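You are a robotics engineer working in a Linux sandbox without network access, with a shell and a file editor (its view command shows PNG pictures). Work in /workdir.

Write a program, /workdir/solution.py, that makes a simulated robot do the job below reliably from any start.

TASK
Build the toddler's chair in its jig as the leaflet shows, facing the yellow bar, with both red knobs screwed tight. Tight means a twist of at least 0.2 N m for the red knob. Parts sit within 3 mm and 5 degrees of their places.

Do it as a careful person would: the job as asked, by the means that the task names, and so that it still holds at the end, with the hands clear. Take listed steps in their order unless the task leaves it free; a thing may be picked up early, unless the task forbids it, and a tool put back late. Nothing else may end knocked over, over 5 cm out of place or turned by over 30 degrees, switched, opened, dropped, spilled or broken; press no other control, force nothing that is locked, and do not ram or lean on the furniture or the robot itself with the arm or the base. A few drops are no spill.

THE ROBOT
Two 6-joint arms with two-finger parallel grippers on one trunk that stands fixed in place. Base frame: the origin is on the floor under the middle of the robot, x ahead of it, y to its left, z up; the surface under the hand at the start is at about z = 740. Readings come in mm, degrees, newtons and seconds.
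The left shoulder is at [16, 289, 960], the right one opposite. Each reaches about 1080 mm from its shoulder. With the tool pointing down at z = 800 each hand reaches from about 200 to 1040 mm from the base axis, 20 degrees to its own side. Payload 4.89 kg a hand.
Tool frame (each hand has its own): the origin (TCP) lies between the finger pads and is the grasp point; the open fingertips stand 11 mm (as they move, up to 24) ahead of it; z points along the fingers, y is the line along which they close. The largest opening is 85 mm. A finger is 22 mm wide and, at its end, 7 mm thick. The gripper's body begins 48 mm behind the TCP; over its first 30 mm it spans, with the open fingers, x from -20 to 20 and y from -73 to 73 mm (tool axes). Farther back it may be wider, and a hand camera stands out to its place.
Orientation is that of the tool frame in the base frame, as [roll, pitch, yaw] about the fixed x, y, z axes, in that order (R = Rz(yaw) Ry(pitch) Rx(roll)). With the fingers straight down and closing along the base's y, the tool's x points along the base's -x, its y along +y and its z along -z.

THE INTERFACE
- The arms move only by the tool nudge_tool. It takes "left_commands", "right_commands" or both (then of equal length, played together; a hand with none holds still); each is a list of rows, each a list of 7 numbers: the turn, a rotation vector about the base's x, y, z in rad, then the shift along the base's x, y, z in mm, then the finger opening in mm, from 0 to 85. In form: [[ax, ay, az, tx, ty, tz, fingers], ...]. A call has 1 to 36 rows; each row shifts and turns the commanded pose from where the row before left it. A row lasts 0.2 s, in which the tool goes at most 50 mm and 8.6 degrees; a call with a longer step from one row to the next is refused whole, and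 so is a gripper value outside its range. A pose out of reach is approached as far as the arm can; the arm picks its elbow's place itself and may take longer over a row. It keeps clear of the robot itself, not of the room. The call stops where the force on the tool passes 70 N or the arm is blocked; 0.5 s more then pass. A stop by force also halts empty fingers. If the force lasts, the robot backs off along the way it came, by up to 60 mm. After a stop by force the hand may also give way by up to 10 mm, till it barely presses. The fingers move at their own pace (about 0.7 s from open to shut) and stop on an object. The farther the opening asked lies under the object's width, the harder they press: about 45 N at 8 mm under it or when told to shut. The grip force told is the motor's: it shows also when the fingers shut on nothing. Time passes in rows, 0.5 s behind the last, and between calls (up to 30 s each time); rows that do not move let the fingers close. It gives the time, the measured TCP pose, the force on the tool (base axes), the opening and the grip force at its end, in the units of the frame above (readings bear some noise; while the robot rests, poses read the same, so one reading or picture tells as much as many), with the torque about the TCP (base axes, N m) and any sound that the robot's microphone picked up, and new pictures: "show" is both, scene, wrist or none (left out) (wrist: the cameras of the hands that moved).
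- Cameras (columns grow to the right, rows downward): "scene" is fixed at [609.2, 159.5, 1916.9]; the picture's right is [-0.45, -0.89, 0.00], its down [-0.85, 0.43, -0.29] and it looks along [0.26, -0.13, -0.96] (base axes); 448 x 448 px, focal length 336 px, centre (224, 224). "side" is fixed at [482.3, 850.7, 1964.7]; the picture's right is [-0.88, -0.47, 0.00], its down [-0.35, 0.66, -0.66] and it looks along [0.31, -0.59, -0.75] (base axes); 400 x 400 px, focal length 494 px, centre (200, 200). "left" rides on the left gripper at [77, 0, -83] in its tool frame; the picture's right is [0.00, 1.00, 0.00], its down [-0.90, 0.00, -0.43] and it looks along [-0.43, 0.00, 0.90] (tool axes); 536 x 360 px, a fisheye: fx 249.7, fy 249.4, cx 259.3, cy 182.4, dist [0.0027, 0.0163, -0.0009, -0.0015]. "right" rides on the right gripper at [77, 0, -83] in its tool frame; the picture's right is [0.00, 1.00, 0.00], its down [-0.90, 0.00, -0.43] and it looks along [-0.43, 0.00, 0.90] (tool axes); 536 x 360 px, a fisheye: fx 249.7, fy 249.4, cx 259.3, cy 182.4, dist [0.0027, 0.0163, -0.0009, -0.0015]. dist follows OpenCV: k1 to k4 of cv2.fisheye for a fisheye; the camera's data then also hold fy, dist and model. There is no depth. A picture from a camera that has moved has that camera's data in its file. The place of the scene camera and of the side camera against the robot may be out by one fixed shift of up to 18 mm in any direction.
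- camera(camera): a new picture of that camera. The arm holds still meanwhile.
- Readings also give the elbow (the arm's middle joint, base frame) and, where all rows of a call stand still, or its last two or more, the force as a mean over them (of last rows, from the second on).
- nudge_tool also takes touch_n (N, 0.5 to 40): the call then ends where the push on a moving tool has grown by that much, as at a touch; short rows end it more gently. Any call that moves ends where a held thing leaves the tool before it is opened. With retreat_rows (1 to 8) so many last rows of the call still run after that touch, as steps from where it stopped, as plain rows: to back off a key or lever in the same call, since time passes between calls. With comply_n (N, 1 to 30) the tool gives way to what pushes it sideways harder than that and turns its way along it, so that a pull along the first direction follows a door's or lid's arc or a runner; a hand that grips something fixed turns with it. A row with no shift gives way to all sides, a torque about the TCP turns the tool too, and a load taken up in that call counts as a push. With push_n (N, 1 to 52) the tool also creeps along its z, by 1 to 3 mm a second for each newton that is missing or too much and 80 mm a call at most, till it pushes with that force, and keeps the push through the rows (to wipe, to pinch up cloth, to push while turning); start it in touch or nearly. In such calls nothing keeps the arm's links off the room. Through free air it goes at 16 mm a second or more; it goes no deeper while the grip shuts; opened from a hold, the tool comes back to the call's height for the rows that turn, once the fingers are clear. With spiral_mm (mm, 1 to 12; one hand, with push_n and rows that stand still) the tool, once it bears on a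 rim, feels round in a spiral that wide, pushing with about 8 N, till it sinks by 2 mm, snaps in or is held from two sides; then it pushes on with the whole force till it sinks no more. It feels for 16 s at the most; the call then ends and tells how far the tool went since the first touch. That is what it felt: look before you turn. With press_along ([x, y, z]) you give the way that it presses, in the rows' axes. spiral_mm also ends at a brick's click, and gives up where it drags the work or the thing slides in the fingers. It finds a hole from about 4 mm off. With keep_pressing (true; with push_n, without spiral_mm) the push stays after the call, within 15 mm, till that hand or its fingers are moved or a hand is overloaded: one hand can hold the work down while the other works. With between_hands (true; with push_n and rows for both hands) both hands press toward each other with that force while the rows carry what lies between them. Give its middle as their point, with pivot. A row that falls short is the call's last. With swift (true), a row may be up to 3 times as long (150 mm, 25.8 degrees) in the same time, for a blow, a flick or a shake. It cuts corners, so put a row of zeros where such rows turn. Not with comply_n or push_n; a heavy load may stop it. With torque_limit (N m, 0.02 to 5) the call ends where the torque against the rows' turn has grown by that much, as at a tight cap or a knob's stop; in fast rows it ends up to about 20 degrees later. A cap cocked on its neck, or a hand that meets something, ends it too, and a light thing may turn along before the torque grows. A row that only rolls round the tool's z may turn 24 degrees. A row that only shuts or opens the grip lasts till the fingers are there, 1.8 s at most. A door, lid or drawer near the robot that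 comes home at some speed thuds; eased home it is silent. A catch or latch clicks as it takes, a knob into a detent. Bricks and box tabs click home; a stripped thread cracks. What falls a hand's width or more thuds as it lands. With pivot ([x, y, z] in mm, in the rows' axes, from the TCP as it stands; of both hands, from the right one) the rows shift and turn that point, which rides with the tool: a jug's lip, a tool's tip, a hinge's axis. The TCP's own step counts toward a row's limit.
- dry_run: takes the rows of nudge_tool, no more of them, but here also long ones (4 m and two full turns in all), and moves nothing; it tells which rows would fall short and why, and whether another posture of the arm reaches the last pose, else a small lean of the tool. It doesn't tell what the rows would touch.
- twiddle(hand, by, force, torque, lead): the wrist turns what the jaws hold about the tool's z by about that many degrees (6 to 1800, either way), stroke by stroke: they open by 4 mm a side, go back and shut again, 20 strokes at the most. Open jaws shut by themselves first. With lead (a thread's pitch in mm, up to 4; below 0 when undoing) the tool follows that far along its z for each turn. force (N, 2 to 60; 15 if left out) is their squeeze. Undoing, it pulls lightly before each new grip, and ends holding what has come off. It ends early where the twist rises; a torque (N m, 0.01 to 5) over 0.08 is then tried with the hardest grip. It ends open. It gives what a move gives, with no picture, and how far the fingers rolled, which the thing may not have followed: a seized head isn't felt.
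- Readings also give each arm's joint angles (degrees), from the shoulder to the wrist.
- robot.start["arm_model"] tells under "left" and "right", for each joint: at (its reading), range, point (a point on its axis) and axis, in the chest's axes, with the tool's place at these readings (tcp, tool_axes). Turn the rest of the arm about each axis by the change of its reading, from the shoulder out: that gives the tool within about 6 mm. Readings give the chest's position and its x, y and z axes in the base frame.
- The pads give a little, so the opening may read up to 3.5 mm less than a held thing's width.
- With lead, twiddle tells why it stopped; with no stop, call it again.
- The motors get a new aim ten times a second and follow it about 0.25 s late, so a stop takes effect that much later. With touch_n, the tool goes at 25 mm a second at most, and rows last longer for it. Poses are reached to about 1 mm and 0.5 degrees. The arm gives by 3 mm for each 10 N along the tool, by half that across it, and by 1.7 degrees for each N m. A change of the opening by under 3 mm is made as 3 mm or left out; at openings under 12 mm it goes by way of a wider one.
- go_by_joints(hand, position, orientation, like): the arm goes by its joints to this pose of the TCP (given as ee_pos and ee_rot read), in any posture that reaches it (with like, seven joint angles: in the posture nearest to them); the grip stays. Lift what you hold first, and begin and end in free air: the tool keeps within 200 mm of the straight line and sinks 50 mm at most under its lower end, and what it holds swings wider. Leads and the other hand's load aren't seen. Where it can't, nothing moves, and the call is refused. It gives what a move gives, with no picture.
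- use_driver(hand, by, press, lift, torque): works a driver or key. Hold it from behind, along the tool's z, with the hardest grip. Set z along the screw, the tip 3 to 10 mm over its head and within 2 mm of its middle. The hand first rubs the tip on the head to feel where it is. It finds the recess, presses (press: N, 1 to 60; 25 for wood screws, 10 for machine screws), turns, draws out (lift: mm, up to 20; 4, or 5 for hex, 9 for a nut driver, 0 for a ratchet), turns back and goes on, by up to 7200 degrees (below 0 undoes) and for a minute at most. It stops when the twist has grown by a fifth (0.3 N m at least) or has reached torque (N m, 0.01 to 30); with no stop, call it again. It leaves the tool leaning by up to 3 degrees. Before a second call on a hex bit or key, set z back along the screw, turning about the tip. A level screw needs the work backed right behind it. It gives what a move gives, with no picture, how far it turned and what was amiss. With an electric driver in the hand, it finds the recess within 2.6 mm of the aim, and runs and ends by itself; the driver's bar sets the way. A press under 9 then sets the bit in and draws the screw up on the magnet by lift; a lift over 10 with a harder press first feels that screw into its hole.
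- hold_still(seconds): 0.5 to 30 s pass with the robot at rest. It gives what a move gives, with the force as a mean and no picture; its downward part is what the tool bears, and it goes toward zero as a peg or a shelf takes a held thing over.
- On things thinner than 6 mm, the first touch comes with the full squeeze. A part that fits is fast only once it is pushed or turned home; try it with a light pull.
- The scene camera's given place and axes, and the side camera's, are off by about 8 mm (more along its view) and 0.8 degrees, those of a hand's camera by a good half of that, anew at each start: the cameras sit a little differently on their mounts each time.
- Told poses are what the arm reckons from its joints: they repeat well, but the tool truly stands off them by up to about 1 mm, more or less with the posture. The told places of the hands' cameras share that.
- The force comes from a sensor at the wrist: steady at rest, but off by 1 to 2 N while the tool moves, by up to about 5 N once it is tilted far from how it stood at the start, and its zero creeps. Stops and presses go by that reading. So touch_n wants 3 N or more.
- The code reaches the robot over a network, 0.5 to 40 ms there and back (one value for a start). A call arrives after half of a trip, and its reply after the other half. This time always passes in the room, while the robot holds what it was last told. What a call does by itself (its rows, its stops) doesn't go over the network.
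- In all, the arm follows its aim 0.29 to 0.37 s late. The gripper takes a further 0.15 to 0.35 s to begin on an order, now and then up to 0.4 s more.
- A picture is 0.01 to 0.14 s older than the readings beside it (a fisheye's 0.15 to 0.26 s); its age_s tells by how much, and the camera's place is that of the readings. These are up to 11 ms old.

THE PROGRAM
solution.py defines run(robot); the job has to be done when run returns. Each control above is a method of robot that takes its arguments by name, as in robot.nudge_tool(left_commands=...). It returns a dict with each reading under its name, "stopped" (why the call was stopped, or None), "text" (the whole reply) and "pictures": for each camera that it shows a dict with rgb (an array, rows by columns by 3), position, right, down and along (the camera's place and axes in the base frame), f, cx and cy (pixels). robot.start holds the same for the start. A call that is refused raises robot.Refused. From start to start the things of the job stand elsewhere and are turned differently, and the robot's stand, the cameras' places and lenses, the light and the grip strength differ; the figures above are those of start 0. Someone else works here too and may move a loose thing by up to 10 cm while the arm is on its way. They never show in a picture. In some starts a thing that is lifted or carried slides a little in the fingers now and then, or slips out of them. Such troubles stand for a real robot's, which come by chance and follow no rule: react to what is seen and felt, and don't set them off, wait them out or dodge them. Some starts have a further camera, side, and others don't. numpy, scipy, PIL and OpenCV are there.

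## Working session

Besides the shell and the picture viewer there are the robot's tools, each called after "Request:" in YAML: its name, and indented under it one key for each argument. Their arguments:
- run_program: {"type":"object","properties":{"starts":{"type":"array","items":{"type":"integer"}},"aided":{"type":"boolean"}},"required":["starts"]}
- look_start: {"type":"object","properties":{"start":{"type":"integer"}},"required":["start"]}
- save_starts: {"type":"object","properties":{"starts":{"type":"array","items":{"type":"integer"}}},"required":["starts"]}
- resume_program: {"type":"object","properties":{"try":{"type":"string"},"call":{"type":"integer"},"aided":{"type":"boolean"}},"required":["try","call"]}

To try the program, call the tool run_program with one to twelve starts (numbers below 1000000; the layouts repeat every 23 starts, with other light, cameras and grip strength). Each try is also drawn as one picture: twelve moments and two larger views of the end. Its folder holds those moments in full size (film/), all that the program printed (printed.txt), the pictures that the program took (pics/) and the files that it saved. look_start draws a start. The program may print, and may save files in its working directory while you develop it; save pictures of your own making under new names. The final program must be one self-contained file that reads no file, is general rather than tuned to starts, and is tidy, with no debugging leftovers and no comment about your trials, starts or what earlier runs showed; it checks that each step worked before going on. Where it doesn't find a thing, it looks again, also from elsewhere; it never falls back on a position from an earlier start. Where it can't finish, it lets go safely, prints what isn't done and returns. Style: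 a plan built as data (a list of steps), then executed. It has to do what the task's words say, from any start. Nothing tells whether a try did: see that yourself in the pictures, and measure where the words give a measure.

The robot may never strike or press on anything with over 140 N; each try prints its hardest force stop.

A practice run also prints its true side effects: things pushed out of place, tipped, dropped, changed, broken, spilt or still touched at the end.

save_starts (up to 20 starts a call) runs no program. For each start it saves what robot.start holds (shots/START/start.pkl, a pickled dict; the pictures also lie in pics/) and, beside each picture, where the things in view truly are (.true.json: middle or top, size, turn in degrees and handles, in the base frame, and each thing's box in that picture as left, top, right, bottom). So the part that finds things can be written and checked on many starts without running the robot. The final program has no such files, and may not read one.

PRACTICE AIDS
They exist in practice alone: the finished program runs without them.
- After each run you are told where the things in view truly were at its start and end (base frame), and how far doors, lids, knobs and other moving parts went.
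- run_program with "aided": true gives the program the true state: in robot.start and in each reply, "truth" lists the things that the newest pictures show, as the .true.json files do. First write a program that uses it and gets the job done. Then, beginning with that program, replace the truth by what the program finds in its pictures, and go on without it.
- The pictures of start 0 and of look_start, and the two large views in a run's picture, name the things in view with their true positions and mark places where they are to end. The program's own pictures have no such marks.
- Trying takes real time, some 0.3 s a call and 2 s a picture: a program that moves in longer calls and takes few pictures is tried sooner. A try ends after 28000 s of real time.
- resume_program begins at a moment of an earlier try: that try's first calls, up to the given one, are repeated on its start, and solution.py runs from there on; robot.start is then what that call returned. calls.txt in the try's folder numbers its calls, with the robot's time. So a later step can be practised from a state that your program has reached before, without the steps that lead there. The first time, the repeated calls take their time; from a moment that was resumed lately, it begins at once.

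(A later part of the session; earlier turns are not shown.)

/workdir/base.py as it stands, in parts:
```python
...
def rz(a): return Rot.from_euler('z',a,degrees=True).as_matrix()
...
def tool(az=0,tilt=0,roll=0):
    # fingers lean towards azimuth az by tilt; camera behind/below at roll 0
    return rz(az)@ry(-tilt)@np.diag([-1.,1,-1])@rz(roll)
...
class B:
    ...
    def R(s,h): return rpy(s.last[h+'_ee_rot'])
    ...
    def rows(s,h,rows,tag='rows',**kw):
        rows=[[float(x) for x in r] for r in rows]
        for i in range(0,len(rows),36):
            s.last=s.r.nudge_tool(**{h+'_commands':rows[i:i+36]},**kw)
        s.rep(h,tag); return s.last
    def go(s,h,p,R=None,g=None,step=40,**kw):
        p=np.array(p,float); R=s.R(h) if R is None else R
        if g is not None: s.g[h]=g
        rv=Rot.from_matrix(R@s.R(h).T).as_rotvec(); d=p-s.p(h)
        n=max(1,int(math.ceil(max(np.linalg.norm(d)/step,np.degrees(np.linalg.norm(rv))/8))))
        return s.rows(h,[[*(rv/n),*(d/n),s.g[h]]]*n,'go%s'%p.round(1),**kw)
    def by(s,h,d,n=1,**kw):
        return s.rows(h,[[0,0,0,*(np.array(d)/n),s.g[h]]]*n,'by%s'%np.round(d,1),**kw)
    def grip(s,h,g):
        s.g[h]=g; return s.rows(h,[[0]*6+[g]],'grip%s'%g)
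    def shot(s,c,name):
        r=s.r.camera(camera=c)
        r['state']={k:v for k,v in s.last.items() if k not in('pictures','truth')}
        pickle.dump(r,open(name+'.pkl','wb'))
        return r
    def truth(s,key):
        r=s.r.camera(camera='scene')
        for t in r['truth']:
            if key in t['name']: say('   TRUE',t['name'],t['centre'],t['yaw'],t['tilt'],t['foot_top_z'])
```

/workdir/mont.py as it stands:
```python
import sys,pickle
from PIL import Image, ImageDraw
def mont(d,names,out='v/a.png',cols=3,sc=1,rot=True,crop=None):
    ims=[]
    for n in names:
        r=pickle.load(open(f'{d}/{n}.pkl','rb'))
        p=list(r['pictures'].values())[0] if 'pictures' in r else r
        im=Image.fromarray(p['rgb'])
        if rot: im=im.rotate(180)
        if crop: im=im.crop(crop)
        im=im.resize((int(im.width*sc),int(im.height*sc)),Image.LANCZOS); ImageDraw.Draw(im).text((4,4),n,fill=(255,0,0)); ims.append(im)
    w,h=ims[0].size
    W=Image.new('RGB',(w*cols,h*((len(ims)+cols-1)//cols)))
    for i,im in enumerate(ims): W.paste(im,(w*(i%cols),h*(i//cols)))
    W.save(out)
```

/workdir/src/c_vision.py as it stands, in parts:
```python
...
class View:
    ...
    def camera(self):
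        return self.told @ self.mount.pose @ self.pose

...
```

View /workdir/v/a.png

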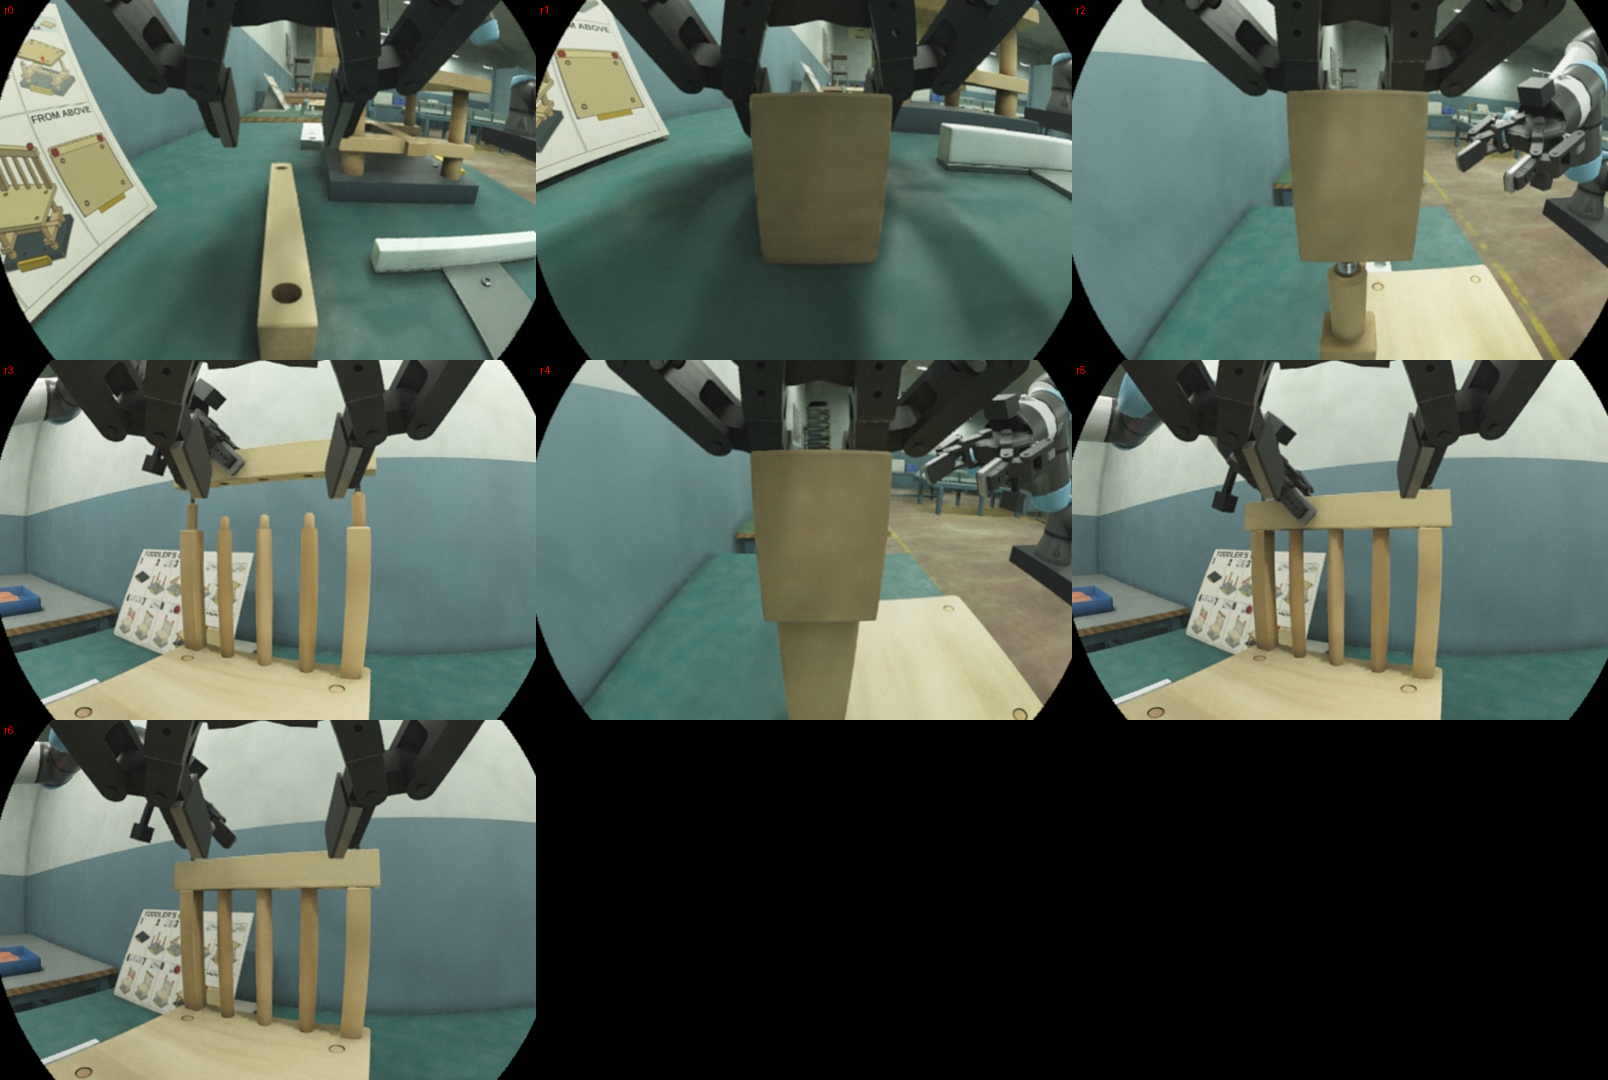

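```bash
cd /workdir && cat base.py > solution.py && cat >> solution.py <<'EOF'
def run(robot):
    b=B(robot); h='right'; b.g['right']=46; b.g['left']=60
    T=45
    def at(c,az):  # c: knob foot
        return np.array(c)+rz(az)@np.array([-7,0,26.0])
    b.go('left',[790,-10,1120],tool(-35,65))
    b.go(h,[700,-300,1000],tool(0,T))
    k=[784,-432,762]
    b.go(h,at(k,0)+[-20,0,70]); b.shot(h,'k0'); b.go(h,at(k,0)+[0,0,30],step=10); b.go(h,at(k,0),step=10,touch_n=5); b.shot(h,'k1')
    b.grip(h,10); b.by(h,[0,0,40],8); b.shot(h,'k2'); b.truth('knob')
    b.go(h,[780,-300,1140],tool(30,T)); b.go(h,at([901,-96,1110],75),tool(75,T)); b.go(h,at([901,-96,1097],75),step=5); b.shot(h,'k3'); b.shot('left','k4'); b.truth('knob')
    for i in range(8):
        b.by(h,[0,0,-2],1,touch_n=4); b.by(h,[0,0,0],2)
        if b.last[h+'_contact_force'][2]>4: break
    b.truth('knob'); b.shot('left','k5')
    az=75
    def swing(d,dz=0,**kw):
        nonlocal az
        n=int(math.ceil(abs(d)/8))
        b.rows(h,[[0,0,math.radians(d/n),0,0,dz/n,b.g[h]]]*n,'swing',pivot=[float(x) for x in rz(az)@np.array([7,0,0])],**kw); az+=d
    for i in range(3):
        swing(-40,torque_limit=0.3); b.by(h,[0,0,0],2); b.truth('knob')
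    b.shot('left','k6'); b.shot(h,'k7')
    b.grip(h,38); b.truth('knob');  swing(120); b.truth('knob'); b.shot('left','k8')
    for j in range(3):
        b.grip(h,10); swing(-120,torque_limit=0.3); b.by(h,[0,0,0],2); b.truth('knob'); b.grip(h,38); swing(120)
    b.shot('left','k9')
EOF
```

```text
(no output)
```

Request:
resume_program:
  try: "013_start0"
  call: 375
  aided: true

```text
start 0: the program ran to its end; ended at 534 s after 68 calls; force stops 0; side effects: chair knob2 is still touched; picture: runs/014_start0/film.png
truly, at the start (base frame, mm): turned chair leg middle [844.0, -168.0, 823.0], turned -90.0 degrees; turned chair leg middle [844.0, -234.0, 823.0], turned -90.0 degrees; turned chair leg middle [844.0, -300.0, 823.0], turned -90.0 degrees; turned chair leg middle [844.0, -366.0, 823.0], turned -90.0 degrees; bored side stretcher middle [659.0, -227.0, 748.0], turned -60.0 degrees; bored side stretcher middle [662.0, -388.0, 748.0], turned -20.0 degrees; notched cross stretcher middle [1027.0, 189.0, 748.0], turned -75.0 degrees; bored chair seat middle [790.0, 290.0, 770.0], turned -90.0 degrees; square back post middle [916.0, -168.0, 852.0], turned -90.0 degrees; square back post middle [916.0, -234.0, 852.0], turned -90.0 degrees; round back spindle middle [916.0, -305.0, 837.0], turned -90.0 degrees; round back spindle middle [916.0, -367.0, 837.0], turned -90.0 degrees; round back spindle middle [916.0, -429.0, 837.0], turned -90.0 degrees; thick top rail middle [944.0, 200.0, 757.0], turned -83.0 degrees; red knob middle [828.0, -443.0, 774.0], turned -89.0 degrees; red knob middle [784.0, -432.0, 774.0], turned -90.0 degrees
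truly, at the end (base frame, mm): turned chair leg middle [870.0, 85.0, 821.0], turned -65.0 degrees; turned chair leg middle [870.0, -85.0, 821.0], turned -64.0 degrees; turned chair leg middle [730.0, 85.0, 821.0], turned -65.0 degrees; turned chair leg middle [730.0, -85.0, 821.0], turned -64.0 degrees; bored side stretcher middle [800.0, -85.0, 804.0], turned 0.0 degrees; bored side stretcher middle [800.0, 85.0, 804.0], turned 0.0 degrees; notched cross stretcher middle [800.0, 0.0, 804.0], turned -90.0 degrees; bored chair seat middle [810.0, 0.0, 888.0], turned -90.0 degrees; square back post middle [900.0, -96.0, 986.0], turned -89.0 degrees; square back post middle [901.0, 96.0, 986.0], turned -90.0 degrees; round back spindle middle [901.0, -48.0, 971.0], turned -91.0 degrees; round back spindle middle [901.0, 0.0, 971.0], turned -92.0 degrees; round back spindle middle [901.0, 48.0, 971.0], turned -89.0 degrees; thick top rail middle [901.0, 0.0, 1063.0], turned -90.0 degrees; red knob middle [828.0, -443.0, 774.0], turned -89.0 degrees; red knob middle [900.0, -96.0, 1098.0], turned -114.0 degrees
```

```bash
cd /workdir && cat runs/014_start0/log.txt | grep -v 828.0 | cut -c1-200; tail -1 runs/014_start0/calls.txt; python -c "
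from mont import mont
mont('runs/014_start0',['k%d'%i for i in (0,1,2,3,4,5,6,7,9)],cols=3)"
```

```text
470s l go[ 790.  -10. 1120.] [789.4, -10.9, 1120.7] [179.8, 64.5, 145.0] F [-0.1, 1.5, 1.6] T [0.0, 0.11, -0.11] g 60.8 0.0  
473s r go[ 700. -300. 1000.] [700.4, -298.8, 1000.0] [-180.0, 44.9, 180.0] F [-1.3, -0.6, 1.1] T [0.11, -0.03, 0.05] g 45.6 0.1  
475s r go[ 757. -432.  858.] [756.4, -432.1, 857.3] [-180.0, 44.9, 180.0] F [-1.0, -0.6, 1.1] T [0.1, -0.01, 0.05] g 45.6 0.0  
476s r go[ 777. -432.  818.] [777.5, -431.9, 818.4] [-180.0, 44.9, 180.0] F [-0.9, -0.7, 0.9] T [0.11, -0.02, 0.07] g 45.6 0.0  
478s r go[ 777. -432.  788.] [777.2, -431.9, 787.0] [-180.0, 44.9, 180.0] F [-1.4, -0.6, 0.9] T [0.11, -0.06, 0.06] g 45.6 0.0  
480s r grip10 [777.3, -431.9, 788.0] [-180.0, 44.9, 180.0] F [-1.3, -0.5, 1.0] T [0.1, -0.07, 0.05] g 26.8 44.9  
482s r by[ 0  0 40] [776.5, -431.5, 827.2] [-180.0, 44.8, -180.0] F [-1.3, -0.7, 0.3] T [0.11, -0.1, 0.05] g 26.8 44.4  
   TRUE red knob [783.0, -431.0, 814.0] -90.0 0 [801.0, 826.0]
485s r go[ 780. -300. 1140.] [780.8, -300.1, 1140.5] [179.9, 45.0, -150.6] F [-0.8, 0.4, 0.5] T [-0.04, -0.06, -0.09] g 26.8 45.1  
486s r go[ 899.2 -102.8 1136. ] [898.6, -102.8, 1136.4] [179.8, 45.4, -104.9] F [-0.6, 2.2, 0.3] T [-0.24, -0.09, -0.1] g 26.8 44.8  
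488s r go[ 899.2 -102.8 1123. ] [899.1, -103.0, 1122.9] [179.8, 45.4, -104.9] F [-0.4, 2.7, 0.7] T [-0.33, -0.05, -0.09] g 26.8 44.8  
   TRUE red knob [901.0, -96.0, 1109.0] -15.0 1 [1096.0, 1122.0]
489s r by[ 0  0 -2] [899.1, -103.0, 1120.4] [179.8, 45.4, -104.9] F [-0.4, 2.0, 0.5] T [-0.25, -0.04, -0.07] g 26.8 45.1  
490s r by[0 0 0] [899.1, -103.0, 1120.4] [179.8, 45.4, -104.9] F [-0.7, 2.7, 0.7] T [-0.34, -0.07, -0.12] g 26.8 45.0  
490s r by[ 0  0 -2] [899.2, -103.1, 1118.5] [179.8, 45.4, -104.9] F [-0.6, 2.0, 0.4] T [-0.24, -0.06, -0.08] g 26.8 44.5  
492s r by[0 0 0] [899.2, -103.1, 1118.5] [179.8, 45.4, -104.9] F [-0.2, 2.7, 0.5] T [-0.32, -0.03, -0.07] g 26.8 45.3  
492s r by[ 0  0 -2] [899.2, -103.2, 1116.1] [179.8, 45.4, -104.9] F [-0.4, 2.4, 0.6] T [-0.29, -0.05, -0.08] g 26.8 44.9  
493s r by[0 0 0] [899.2, -103.1, 1116.3] [179.8, 45.4, -104.9] F [-0.6, 2.9, 0.8] T [-0.36, -0.07, -0.11] g 26.8 44.8  
494s r by[ 0  0 -2] [899.2, -103.1, 1114.0] [179.8, 45.4, -104.9] F [-0.6, 2.3, 0.4] T [-0.27, -0.07, -0.09] g 26.8 45.1  
495s r by[0 0 0] [899.2, -103.1, 1114.3] [179.8, 45.4, -104.9] F [-0.6, 2.7, 0.5] T [-0.31, -0.06, -0.09] g 26.8 44.9  
496s r by[ 0  0 -2] [899.5, -103.3, 1112.1] [-179.9, 45.3, -104.8] F [-0.2, 2.3, 0.0] T [-0.31, -0.12, -0.07] g 26.8 44.4  
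497s r by[0 0 0] [899.4, -103.2, 1112.1] [-180.0, 45.3, -104.8] F [-0.2, 2.1, -0.8] T [-0.3, -0.14, -0.09] g 26.8 44.6  
498s r by[ 0  0 -2] [899.4, -103.3, 1112.1] [-179.9, 45.3, -104.7] F [-0.7, 2.3, 2.6] T [-0.33, -0.15, -0.12] g 26.8 44.8  
499s r by[0 0 0] [899.4, -103.4, 1112.1] [-179.9, 45.4, -104.8] F [-0.3, 2.6, 3.0] T [-0.33, -0.13, -0.09] g 26.8 45.0  
500s r by[ 0  0 -2] [899.2, -103.6, 1112.0] [-179.8, 45.4, -104.7] F [-0.4, 2.8, 6.7] T [-0.36, -0.11, -0.11] g 26.8 44.6  
501s r by[0 0 0] [899.2, -103.6, 1112.0] [-179.9, 45.5, -104.7] F [-0.1, 2.6, 6.4] T [-0.31, -0.08, -0.07] g 26.8 45.0  
   TRUE red knob [901.0, -97.0, 1098.0] -15.0 0 [1086.0, 1111.0]
503s r swing [895.2, -100.2, 1111.7] [179.9, 45.4, -144.7] F [0.2, 0.3, 6.3] T [-0.14, -0.04, -0.05] g 26.8 44.5  
504s r by[0 0 0] [895.1, -100.3, 1111.7] [179.9, 45.4, -144.9] F [-0.2, 0.5, 6.2] T [-0.12, -0.13, -0.09] g 26.8 45.2  
   TRUE red knob [901.0, -96.0, 1098.0] -55.0 0 [1086.0, 1111.0]
506s r swing [893.6, -95.7, 1111.9] [179.9, 45.5, 175.3] F [-0.9, -1.0, 5.9] T [0.11, -0.1, 0.09] g 26.8 44.8  
507s r by[0 0 0] [893.6, -95.6, 1111.9] [179.9, 45.5, 175.3] F [-1.0, -1.2, 6.4] T [0.12, -0.08, 0.1] g 26.8 44.7  
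   TRUE red knob [901.0, -96.0, 1098.0] -95.0 0 [1086.0, 1111.0]
508s r swing [894.4, -94.5, 1111.9] [179.7, 45.2, 164.6] F [-1.7, -2.5, 1.4] T [-0.02, -0.13, 0.15] g 26.8 44.5 stopped in row 4 (right hand): the torque grew by the amount asked; th 
509s r by[0 0 0] [894.3, -95.3, 1111.9] [179.6, 45.1, 164.8] F [-2.4, -2.9, 0.3] T [0.17, -0.11, 0.4] g 26.8 44.8  
   TRUE red knob [901.0, -97.0, 1098.0] -105.0 0 [1086.0, 1111.0]
511s r grip38 [894.2, -95.4, 1112.1] [179.5, 45.2, 164.7] F [-2.0, -2.6, 0.0] T [0.13, -0.11, 0.35] g 38.4 0.0  
   TRUE red knob [901.0, -96.0, 1098.0] -105.0 0 [1086.0, 1111.0]
515s r swing [897.1, -106.5, 1110.6] [179.8, 45.0, -86.8] F [0.0, 2.8, 0.0] T [-0.3, -0.03, 0.04] g 38.4 0.0  
   TRUE red knob [901.0, -96.0, 1098.0] -105.0 0 [1086.0, 1111.0]
516s r grip10 [895.8, -106.4, 1111.5] [179.8, 45.1, -86.6] F [0.3, 3.2, 0.3] T [-0.32, -0.04, 0.03] g 26.0 45.0  
517s r swing [898.6, -107.9, 1111.5] [179.4, 45.2, -88.8] F [1.2, 2.6, 0.4] T [-0.4, -0.18, 0.02] g 26.4 44.6 stopped in row 2 (right hand): the torque grew by the amount asked; th 
519s r by[0 0 0] [897.1, -106.4, 1111.8] [179.9, 44.9, -88.2] F [1.5, 2.4, 0.0] T [-0.3, -0.27, 0.01] g 26.4 44.8  
   TRUE red knob [897.0, -96.0, 1099.0] -107.0 1 [1086.0, 1112.0]
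521s r grip38 [897.0, -106.5, 1111.6] [179.3, 45.2, -88.6] F [-0.1, 2.6, 0.4] T [-0.28, -0.02, 0.01] g 37.6 0.0  
522s r swing [895.9, -106.7, 1112.0] [179.5, 45.2, -87.1] F [-0.2, 3.1, 0.2] T [-0.32, -0.04, 0.01] g 37.6 0.1  
523s r grip10 [896.0, -106.8, 1111.5] [179.5, 45.2, -87.1] F [0.2, 3.0, 0.1] T [-0.31, -0.02, 0.04] g 26.4 45.0  
524s r swing [897.6, -107.9, 1112.5] [179.2, 45.4, -89.7] F [0.7, 1.6, 0.0] T [-0.36, -0.31, -0.07] g 26.4 44.6 stopped in row 2 (right hand): the torque grew by the amount asked; th 
526s r by[0 0 0] [897.9, -107.2, 1111.7] [179.4, 45.2, -89.5] F [1.2, 3.3, 0.4] T [-0.42, -0.23, 0.01] g 26.4 44.8  
   TRUE red knob [898.0, -96.0, 1099.0] -110.0 1 [1086.0, 1111.0]
527s r grip38 [896.4, -107.3, 1112.0] [178.7, 45.5, -89.9] F [0.4, 2.4, 0.0] T [-0.23, 0.02, 0.06] g 38.4 0.1  
528s r swing [896.0, -106.8, 1111.4] [179.4, 45.2, -87.4] F [0.4, 3.0, -0.3] T [-0.28, 0.01, 0.06] g 38.4 0.0  
530s r grip10 [895.7, -106.8, 1111.3] [178.8, 45.5, -87.9] F [0.3, 3.1, 0.0] T [-0.32, -0.01, 0.05] g 26.4 45.1  
531s r swing [897.3, -108.2, 1111.7] [178.7, 45.6, -91.4] F [0.6, 2.0, -0.1] T [-0.31, -0.28, -0.09] g 26.4 45.0 stopped in row 3 (right hand): the torque grew by the amount asked; th 
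532s r by[0 0 0] [898.3, -106.7, 1111.4] [178.7, 45.4, -91.2] F [1.3, 2.3, 0.4] T [-0.39, -0.23, 0.01] g 26.4 44.6  
   TRUE red knob [898.0, -96.0, 1098.0] -114.0 0 [1086.0, 1111.0]
533s r grip38 [897.1, -106.8, 1112.0] [178.1, 45.6, -91.7] F [-0.1, 3.0, 0.0] T [-0.29, -0.03, 0.01] g 38.4 0.0  
534s r swing [894.9, -107.2, 1111.1] [178.9, 45.4, -87.5] F [-0.7, 3.1, 0.8] T [-0.38, -0.09, -0.02] g 38.4 0.0  
443 534.4 s camera
```

View /workdir/v/a.png

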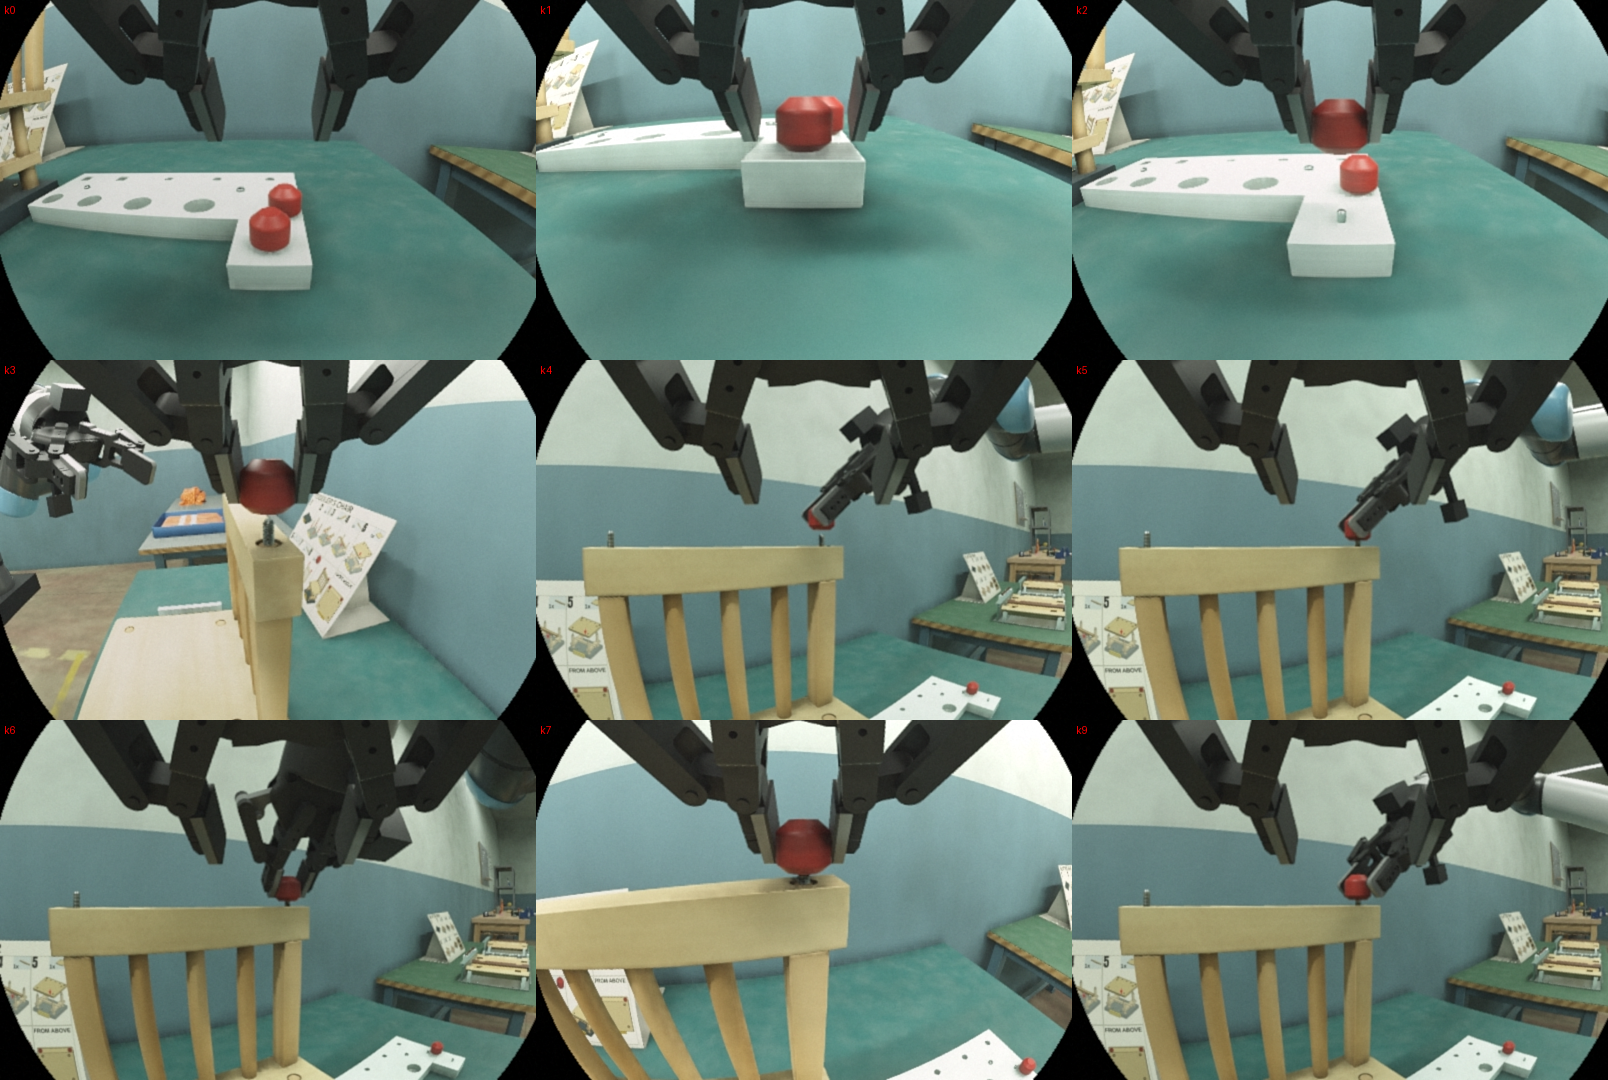

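```bash
cd /workdir && cat base.py > solution.py && cat >> solution.py <<'EOF'
def run(robot):
    b=B(robot); h='right'; b.g['right']=46; b.g['left']=60
    T=45
    def at(c,az):  # c: knob foot
        return np.array(c)+rz(az)@np.array([-7,0,26.0])
    b.go(h,[700,-300,1000],tool(0,T))
    k=[784,-432,762]
    b.go(h,at(k,0)+[0,0,30]); b.go(h,at(k,0),step=10,touch_n=5)
    b.grip(h,10); b.by(h,[0,0,40],8)
    b.go(h,[780,-300,1140],tool(30,T)); b.go(h,at([901,-96,1110],75),tool(75,T)); b.go(h,at([901,-96,1097],75),step=5)
    b.by(h,[0,0,-13],6,touch_n=4)
    b.truth('knob')
    az=75
    def swing(d,dz=0,**kw):
        n=int(math.ceil(abs(d)/8))
        z=b.R(h)[:,2]; a=z[:2]/np.hypot(*z[:2])
        b.rows(h,[[0,0,math.radians(d/n),0,0,dz/n,b.g[h]]]*n+[[0]*6+[b.g[h]]]*2,'swing%d'%d,pivot=[float(7*a[0]),float(7*a[1]),0],**kw)
    for j in range(3):
        for i in range(5):
            swing(-22)
            if b.last[h+'_ft_torque'][2]>0.6: return
        b.truth('knob')
        b.grip(h,38)
        if j==0:
            for i in range(5): swing(22)
        else: swing(110)
        b.grip(h,10)
EOF
```

```text
(no output)
```

Request:
resume_program:
  try: "013_start0"
  call: 375
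  aided: true

```text
start 0: the program ran to its end; ended at 535 s after 41 calls; force stops 0; side effects: chair knob2 is still touched; picture: runs/015_start0/film.png
truly, at the start (base frame, mm): turned chair leg middle [844.0, -168.0, 823.0], turned -90.0 degrees; turned chair leg middle [844.0, -234.0, 823.0], turned -90.0 degrees; turned chair leg middle [844.0, -300.0, 823.0], turned -90.0 degrees; turned chair leg middle [844.0, -366.0, 823.0], turned -90.0 degrees; bored side stretcher middle [659.0, -227.0, 748.0], turned -60.0 degrees; bored side stretcher middle [662.0, -388.0, 748.0], turned -20.0 degrees; notched cross stretcher middle [1027.0, 189.0, 748.0], turned -75.0 degrees; bored chair seat middle [790.0, 290.0, 770.0], turned -90.0 degrees; square back post middle [916.0, -168.0, 852.0], turned -90.0 degrees; square back post middle [916.0, -234.0, 852.0], turned -90.0 degrees; round back spindle middle [916.0, -305.0, 837.0], turned -90.0 degrees; round back spindle middle [916.0, -367.0, 837.0], turned -90.0 degrees; round back spindle middle [916.0, -429.0, 837.0], turned -90.0 degrees; thick top rail middle [944.0, 200.0, 757.0], turned -83.0 degrees; red knob middle [828.0, -443.0, 774.0], turned -89.0 degrees; red knob middle [784.0, -432.0, 774.0], turned -90.0 degrees
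truly, at the end (base frame, mm): turned chair leg middle [870.0, 85.0, 821.0], turned -65.0 degrees; turned chair leg middle [870.0, -85.0, 821.0], turned -64.0 degrees; turned chair leg middle [730.0, 85.0, 821.0], turned -65.0 degrees; turned chair leg middle [730.0, -85.0, 821.0], turned -65.0 degrees; bored side stretcher middle [800.0, -85.0, 804.0], turned 0.0 degrees; bored side stretcher middle [800.0, 85.0, 804.0], turned 0.0 degrees; notched cross stretcher middle [800.0, 0.0, 804.0], turned -90.0 degrees; bored chair seat middle [810.0, 0.0, 888.0], turned -90.0 degrees; square back post middle [900.0, -96.0, 986.0], turned -92.0 degrees; square back post middle [901.0, 96.0, 986.0], turned -91.0 degrees; round back spindle middle [901.0, -48.0, 971.0], turned -91.0 degrees; round back spindle middle [901.0, 0.0, 971.0], turned -92.0 degrees; round back spindle middle [901.0, 48.0, 971.0], turned -89.0 degrees; thick top rail middle [901.0, 0.0, 1063.0], turned -90.0 degrees; red knob middle [828.0, -443.0, 774.0], turned -89.0 degrees; red knob middle [900.0, -96.0, 1098.0], turned 16.0 degrees
```

```bash
cd /workdir && cat runs/015_start0/log.txt | grep -v 828.0 | cut -c1-200; tail -1 runs/015_start0/calls.txt
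```

```text
471s r go[ 700. -300. 1000.] [700.3, -298.6, 1000.1] [-180.0, 45.0, 179.7] F [-1.0, -0.6, 0.8] T [0.1, -0.03, 0.05] g 45.6 0.0  
473s r go[ 777. -432.  818.] [777.7, -431.8, 817.4] [179.9, 45.0, 179.7] F [-1.6, -0.5, 0.6] T [0.09, -0.1, 0.05] g 45.6 0.1  
474s r go[ 777. -432.  788.] [776.7, -432.1, 787.7] [179.9, 45.0, 179.7] F [-1.1, -0.7, 1.0] T [0.11, -0.02, 0.07] g 45.6 0.0  
476s r grip10 [776.7, -432.2, 787.6] [179.9, 45.0, 179.6] F [-0.7, -0.8, 1.2] T [0.12, 0.03, 0.08] g 26.8 44.9  
478s r by[ 0  0 40] [777.1, -432.2, 827.6] [179.9, 45.0, 179.6] F [-1.2, -0.4, 0.5] T [0.09, -0.08, 0.02] g 26.8 45.4  
481s r go[ 780. -300. 1140.] [779.4, -299.7, 1140.8] [-179.7, 44.8, -149.9] F [-1.0, 0.7, 0.4] T [-0.06, -0.08, -0.13] g 26.8 45.1  
483s r go[ 899.2 -102.8 1136. ] [900.1, -102.9, 1134.8] [179.7, 45.1, -105.1] F [-0.3, 2.6, 0.0] T [-0.27, -0.06, -0.09] g 26.8 44.6  
484s r go[ 899.2 -102.8 1123. ] [898.5, -102.8, 1123.6] [179.7, 45.1, -105.1] F [-0.4, 2.5, 0.5] T [-0.3, -0.05, -0.08] g 26.8 44.6  
486s r by[  0   0 -13] [898.5, -103.0, 1111.6] [179.9, 45.1, -105.0] F [0.5, 2.3, 3.5] T [-0.35, -0.04, -0.05] g 26.8 44.4  
   TRUE red knob [900.0, -96.0, 1098.0] -15.0 0 [1086.0, 1111.0]
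488s r swing-22 [895.7, -102.1, 1111.7] [179.9, 45.2, -126.9] F [0.4, 1.0, 2.9] T [-0.25, -0.24, -0.11] g 26.8 44.4  
489s r swing-22 [893.8, -100.2, 1111.7] [179.9, 45.4, -148.6] F [-0.6, 0.6, 3.4] T [-0.09, -0.07, -0.09] g 26.8 44.7  
491s r swing-22 [893.3, -97.5, 1111.5] [179.8, 45.3, -170.7] F [-0.8, -0.6, 4.1] T [0.05, -0.09, 0.04] g 26.8 45.0  
492s r swing-22 [892.8, -94.6, 1111.5] [179.6, 45.4, 167.1] F [-1.1, -1.5, 3.9] T [0.13, -0.18, 0.16] g 26.8 44.6  
494s r swing-22 [893.9, -92.0, 1111.5] [179.5, 45.3, 144.9] F [-1.1, -1.6, 3.8] T [0.18, -0.1, 0.21] g 26.8 44.5  
   TRUE red knob [900.0, -96.0, 1098.0] -124.0 0 [1086.0, 1111.0]
496s r grip38 [893.7, -92.4, 1110.5] [179.5, 45.3, 144.9] F [-1.6, -1.6, 1.0] T [0.26, -0.08, 0.21] g 37.6 0.0  
497s r swing22 [893.6, -94.3, 1110.9] [180.0, 45.3, 167.0] F [-1.4, -1.6, 0.9] T [0.22, -0.07, 0.17] g 37.6 0.0  
499s r swing22 [892.9, -97.3, 1110.6] [179.7, 45.3, -171.1] F [-1.3, 0.1, 0.7] T [0.02, -0.08, -0.05] g 37.6 0.1  
501s r swing22 [894.1, -99.7, 1110.8] [179.7, 44.9, -149.1] F [-0.8, 0.8, 0.8] T [-0.09, -0.03, -0.12] g 37.6 0.1  
502s r swing22 [895.7, -101.6, 1110.5] [179.8, 45.0, -127.0] F [-0.6, 1.5, 0.4] T [-0.17, -0.06, -0.15] g 37.6 0.1  
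504s r swing22 [898.5, -102.9, 1109.8] [179.8, 44.9, -104.9] F [-0.6, 2.5, 0.5] T [-0.29, -0.07, -0.11] g 37.6 0.0  
506s r grip10 [898.3, -103.0, 1111.0] [179.8, 44.9, -104.9] F [-0.3, 2.5, 0.9] T [-0.29, -0.05, -0.1] g 26.0 44.8  
507s r swing-22 [896.0, -102.1, 1111.2] [179.6, 45.0, -127.0] F [0.2, 1.3, 0.1] T [-0.17, 0.0, -0.07] g 26.0 44.9  
509s r swing-22 [893.8, -99.9, 1111.1] [179.6, 45.1, -149.0] F [-0.9, 0.6, 0.3] T [-0.08, -0.05, -0.1] g 26.0 44.7  
510s r swing-22 [892.8, -97.3, 1110.9] [179.6, 45.1, -170.9] F [-0.8, -0.3, 1.7] T [0.03, 0.02, 0.0] g 26.0 44.7  
512s r swing-22 [893.1, -94.3, 1111.1] [179.6, 45.1, 166.9] F [-1.1, -1.2, 1.0] T [0.25, -0.03, 0.15] g 26.0 45.0  
514s r swing-22 [893.7, -91.9, 1110.9] [179.5, 45.2, 144.9] F [-0.7, -0.9, 0.6] T [0.38, -0.06, 0.17] g 26.0 44.9  
   TRUE red knob [900.0, -96.0, 1098.0] 126.0 0 [1085.0, 1110.0]
515s r grip38 [893.7, -91.9, 1111.0] [179.5, 45.2, 144.9] F [-1.0, -1.3, 0.6] T [0.2, -0.07, 0.14] g 38.4 0.0  
519s r swing110 [898.4, -102.6, 1110.4] [179.8, 45.1, -104.8] F [-0.3, 2.5, 0.5] T [-0.29, -0.04, -0.08] g 38.4 0.2  
520s r grip10 [898.4, -102.7, 1110.6] [179.8, 45.1, -104.8] F [-0.2, 2.0, 1.2] T [-0.26, -0.04, -0.08] g 26.8 45.5  
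522s r swing-22 [895.8, -102.0, 1110.6] [179.7, 45.2, -126.8] F [0.2, 1.6, 0.7] T [-0.18, -0.07, -0.09] g 26.8 45.1  
524s r swing-22 [894.4, -100.5, 1110.6] [179.4, 45.3, -148.9] F [-0.9, 0.8, 0.6] T [-0.05, -0.1, -0.08] g 26.8 44.9  
525s r swing-22 [893.3, -97.3, 1110.7] [179.6, 45.3, -170.8] F [-1.0, -0.9, 1.1] T [0.05, -0.09, 0.04] g 26.8 44.6  
527s r swing-22 [893.1, -94.4, 1110.5] [179.8, 45.3, 167.2] F [-1.0, -1.0, 0.9] T [0.13, -0.1, 0.1] g 26.8 44.8  
529s r swing-22 [894.4, -92.3, 1110.2] [179.6, 45.2, 145.1] F [-0.7, -1.9, 0.4] T [0.17, -0.13, 0.18] g 26.8 44.8  
   TRUE red knob [900.0, -96.0, 1098.0] 16.0 0 [1085.0, 1110.0]
530s r grip38 [894.4, -92.4, 1110.3] [179.5, 45.2, 145.1] F [-1.3, -1.5, 0.2] T [0.2, -0.14, 0.18] g 38.4 0.1  
534s r swing110 [898.7, -103.0, 1110.7] [179.6, 45.0, -104.8] F [0.0, 2.5, 0.0] T [-0.24, -0.03, -0.06] g 38.4 0.1  
535s r grip10 [898.7, -103.1, 1110.8] [179.6, 45.0, -104.8] F [-0.1, 2.3, 0.7] T [-0.25, -0.04, -0.07] g 26.8 44.5  
416 535.2 s nudge_tool
```

```bash
cd /workdir && cat base.py > solution.py && cat >> solution.py <<'EOF'
def run(robot):
    b=B(robot); h='right'; b.g['right']=10; b.g['left']=60
    def swing(d,dz=0,pre=[],post=[],st=8,**kw):
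        n=int(math.ceil(abs(d)/st))
        z=b.R(h)[:,2]; a=z[:2]/np.hypot(*z[:2])
        b.rows(h,pre+[[0,0,math.radians(d/n),0,0,dz/n,b.g[h]]]*n+post,'swing%d'%d,pivot=[float(7*a[0]),float(7*a[1]),0],**kw)
    still=lambda g:[[0]*6+[g]]
    def foot():
        return [t for t in robot.camera(camera='scene')['truth'] if 'knob' in t['name'] and t['centre'][2]>1000][0]['foot_top_z'][0]
    fine=False
    for j in range(22):
        b.g[h]=10
        if not fine: swing(-110,-110/360,post=still(10)*2)
        else:
            for i in range(10):
                swing(-11,-11/360,post=still(10)*2)
                if b.last[h+'_ft_torque'][2]>0.35: b.truth('knob')
                if b.last[h+'_ft_torque'][2]>0.9: return
        if j>11:
            b.truth('knob'); fine=foot()<=1080
        b.g[h]=38; swing(110,pre=still(38),post=still(10))
EOF
```

```text
(no output)
```

Request:
resume_program:
  try: "015_start0"
  call: 416
  aided: true

```text
start 0: the program ran to its end; ended at 801 s after 121 calls; force stops 0; side effects: chair knob2 is still touched; picture: runs/016_start0/film.png
truly, at the start (base frame, mm): turned chair leg middle [844.0, -168.0, 823.0], turned -90.0 degrees; turned chair leg middle [844.0, -234.0, 823.0], turned -90.0 degrees; turned chair leg middle [844.0, -300.0, 823.0], turned -90.0 degrees; turned chair leg middle [844.0, -366.0, 823.0], turned -90.0 degrees; bored side stretcher middle [659.0, -227.0, 748.0], turned -60.0 degrees; bored side stretcher middle [662.0, -388.0, 748.0], turned -20.0 degrees; notched cross stretcher middle [1027.0, 189.0, 748.0], turned -75.0 degrees; bored chair seat middle [790.0, 290.0, 770.0], turned -90.0 degrees; square back post middle [916.0, -168.0, 852.0], turned -90.0 degrees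; square back post middle [916.0, -234.0, 852.0], turned -90.0 degrees; round back spindle middle [916.0, -305.0, 837.0], turned -90.0 degrees; round back spindle middle [916.0, -367.0, 837.0], turned -90.0 degrees; round back spindle middle [916.0, -429.0, 837.0], turned -90.0 degrees; thick top rail middle [944.0, 200.0, 757.0], turned -83.0 degrees; red knob middle [828.0, -443.0, 774.0], turned -89.0 degrees; red knob middle [784.0, -432.0, 774.0], turned -90.0 degrees
truly, at the end (base frame, mm): turned chair leg middle [870.0, 85.0, 821.0], turned -66.0 degrees; turned chair leg middle [870.0, -85.0, 821.0], turned -57.0 degrees; turned chair leg middle [730.0, 85.0, 821.0], turned -59.0 degrees; turned chair leg middle [730.0, -85.0, 821.0], turned -58.0 degrees; bored side stretcher middle [800.0, -85.0, 804.0], turned 0.0 degrees; bored side stretcher middle [800.0, 85.0, 804.0], turned 0.0 degrees; notched cross stretcher middle [800.0, 0.0, 804.0], turned -90.0 degrees; bored chair seat middle [810.0, 0.0, 888.0], turned -90.0 degrees; square back post middle [901.0, -96.0, 987.0], turned -92.0 degrees; square back post middle [901.0, 96.0, 986.0], turned -90.0 degrees; round back spindle middle [901.0, -48.0, 971.0], turned -101.0 degrees; round back spindle middle [901.0, 0.0, 971.0], turned -103.0 degrees; round back spindle middle [901.0, 48.0, 971.0], turned -79.0 degrees; thick top rail middle [902.0, 0.0, 1063.0], turned -90.0 degrees; red knob middle [828.0, -443.0, 774.0], turned -89.0 degrees; red knob middle [902.0, -96.0, 1092.0], turned -57.0 degrees
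```

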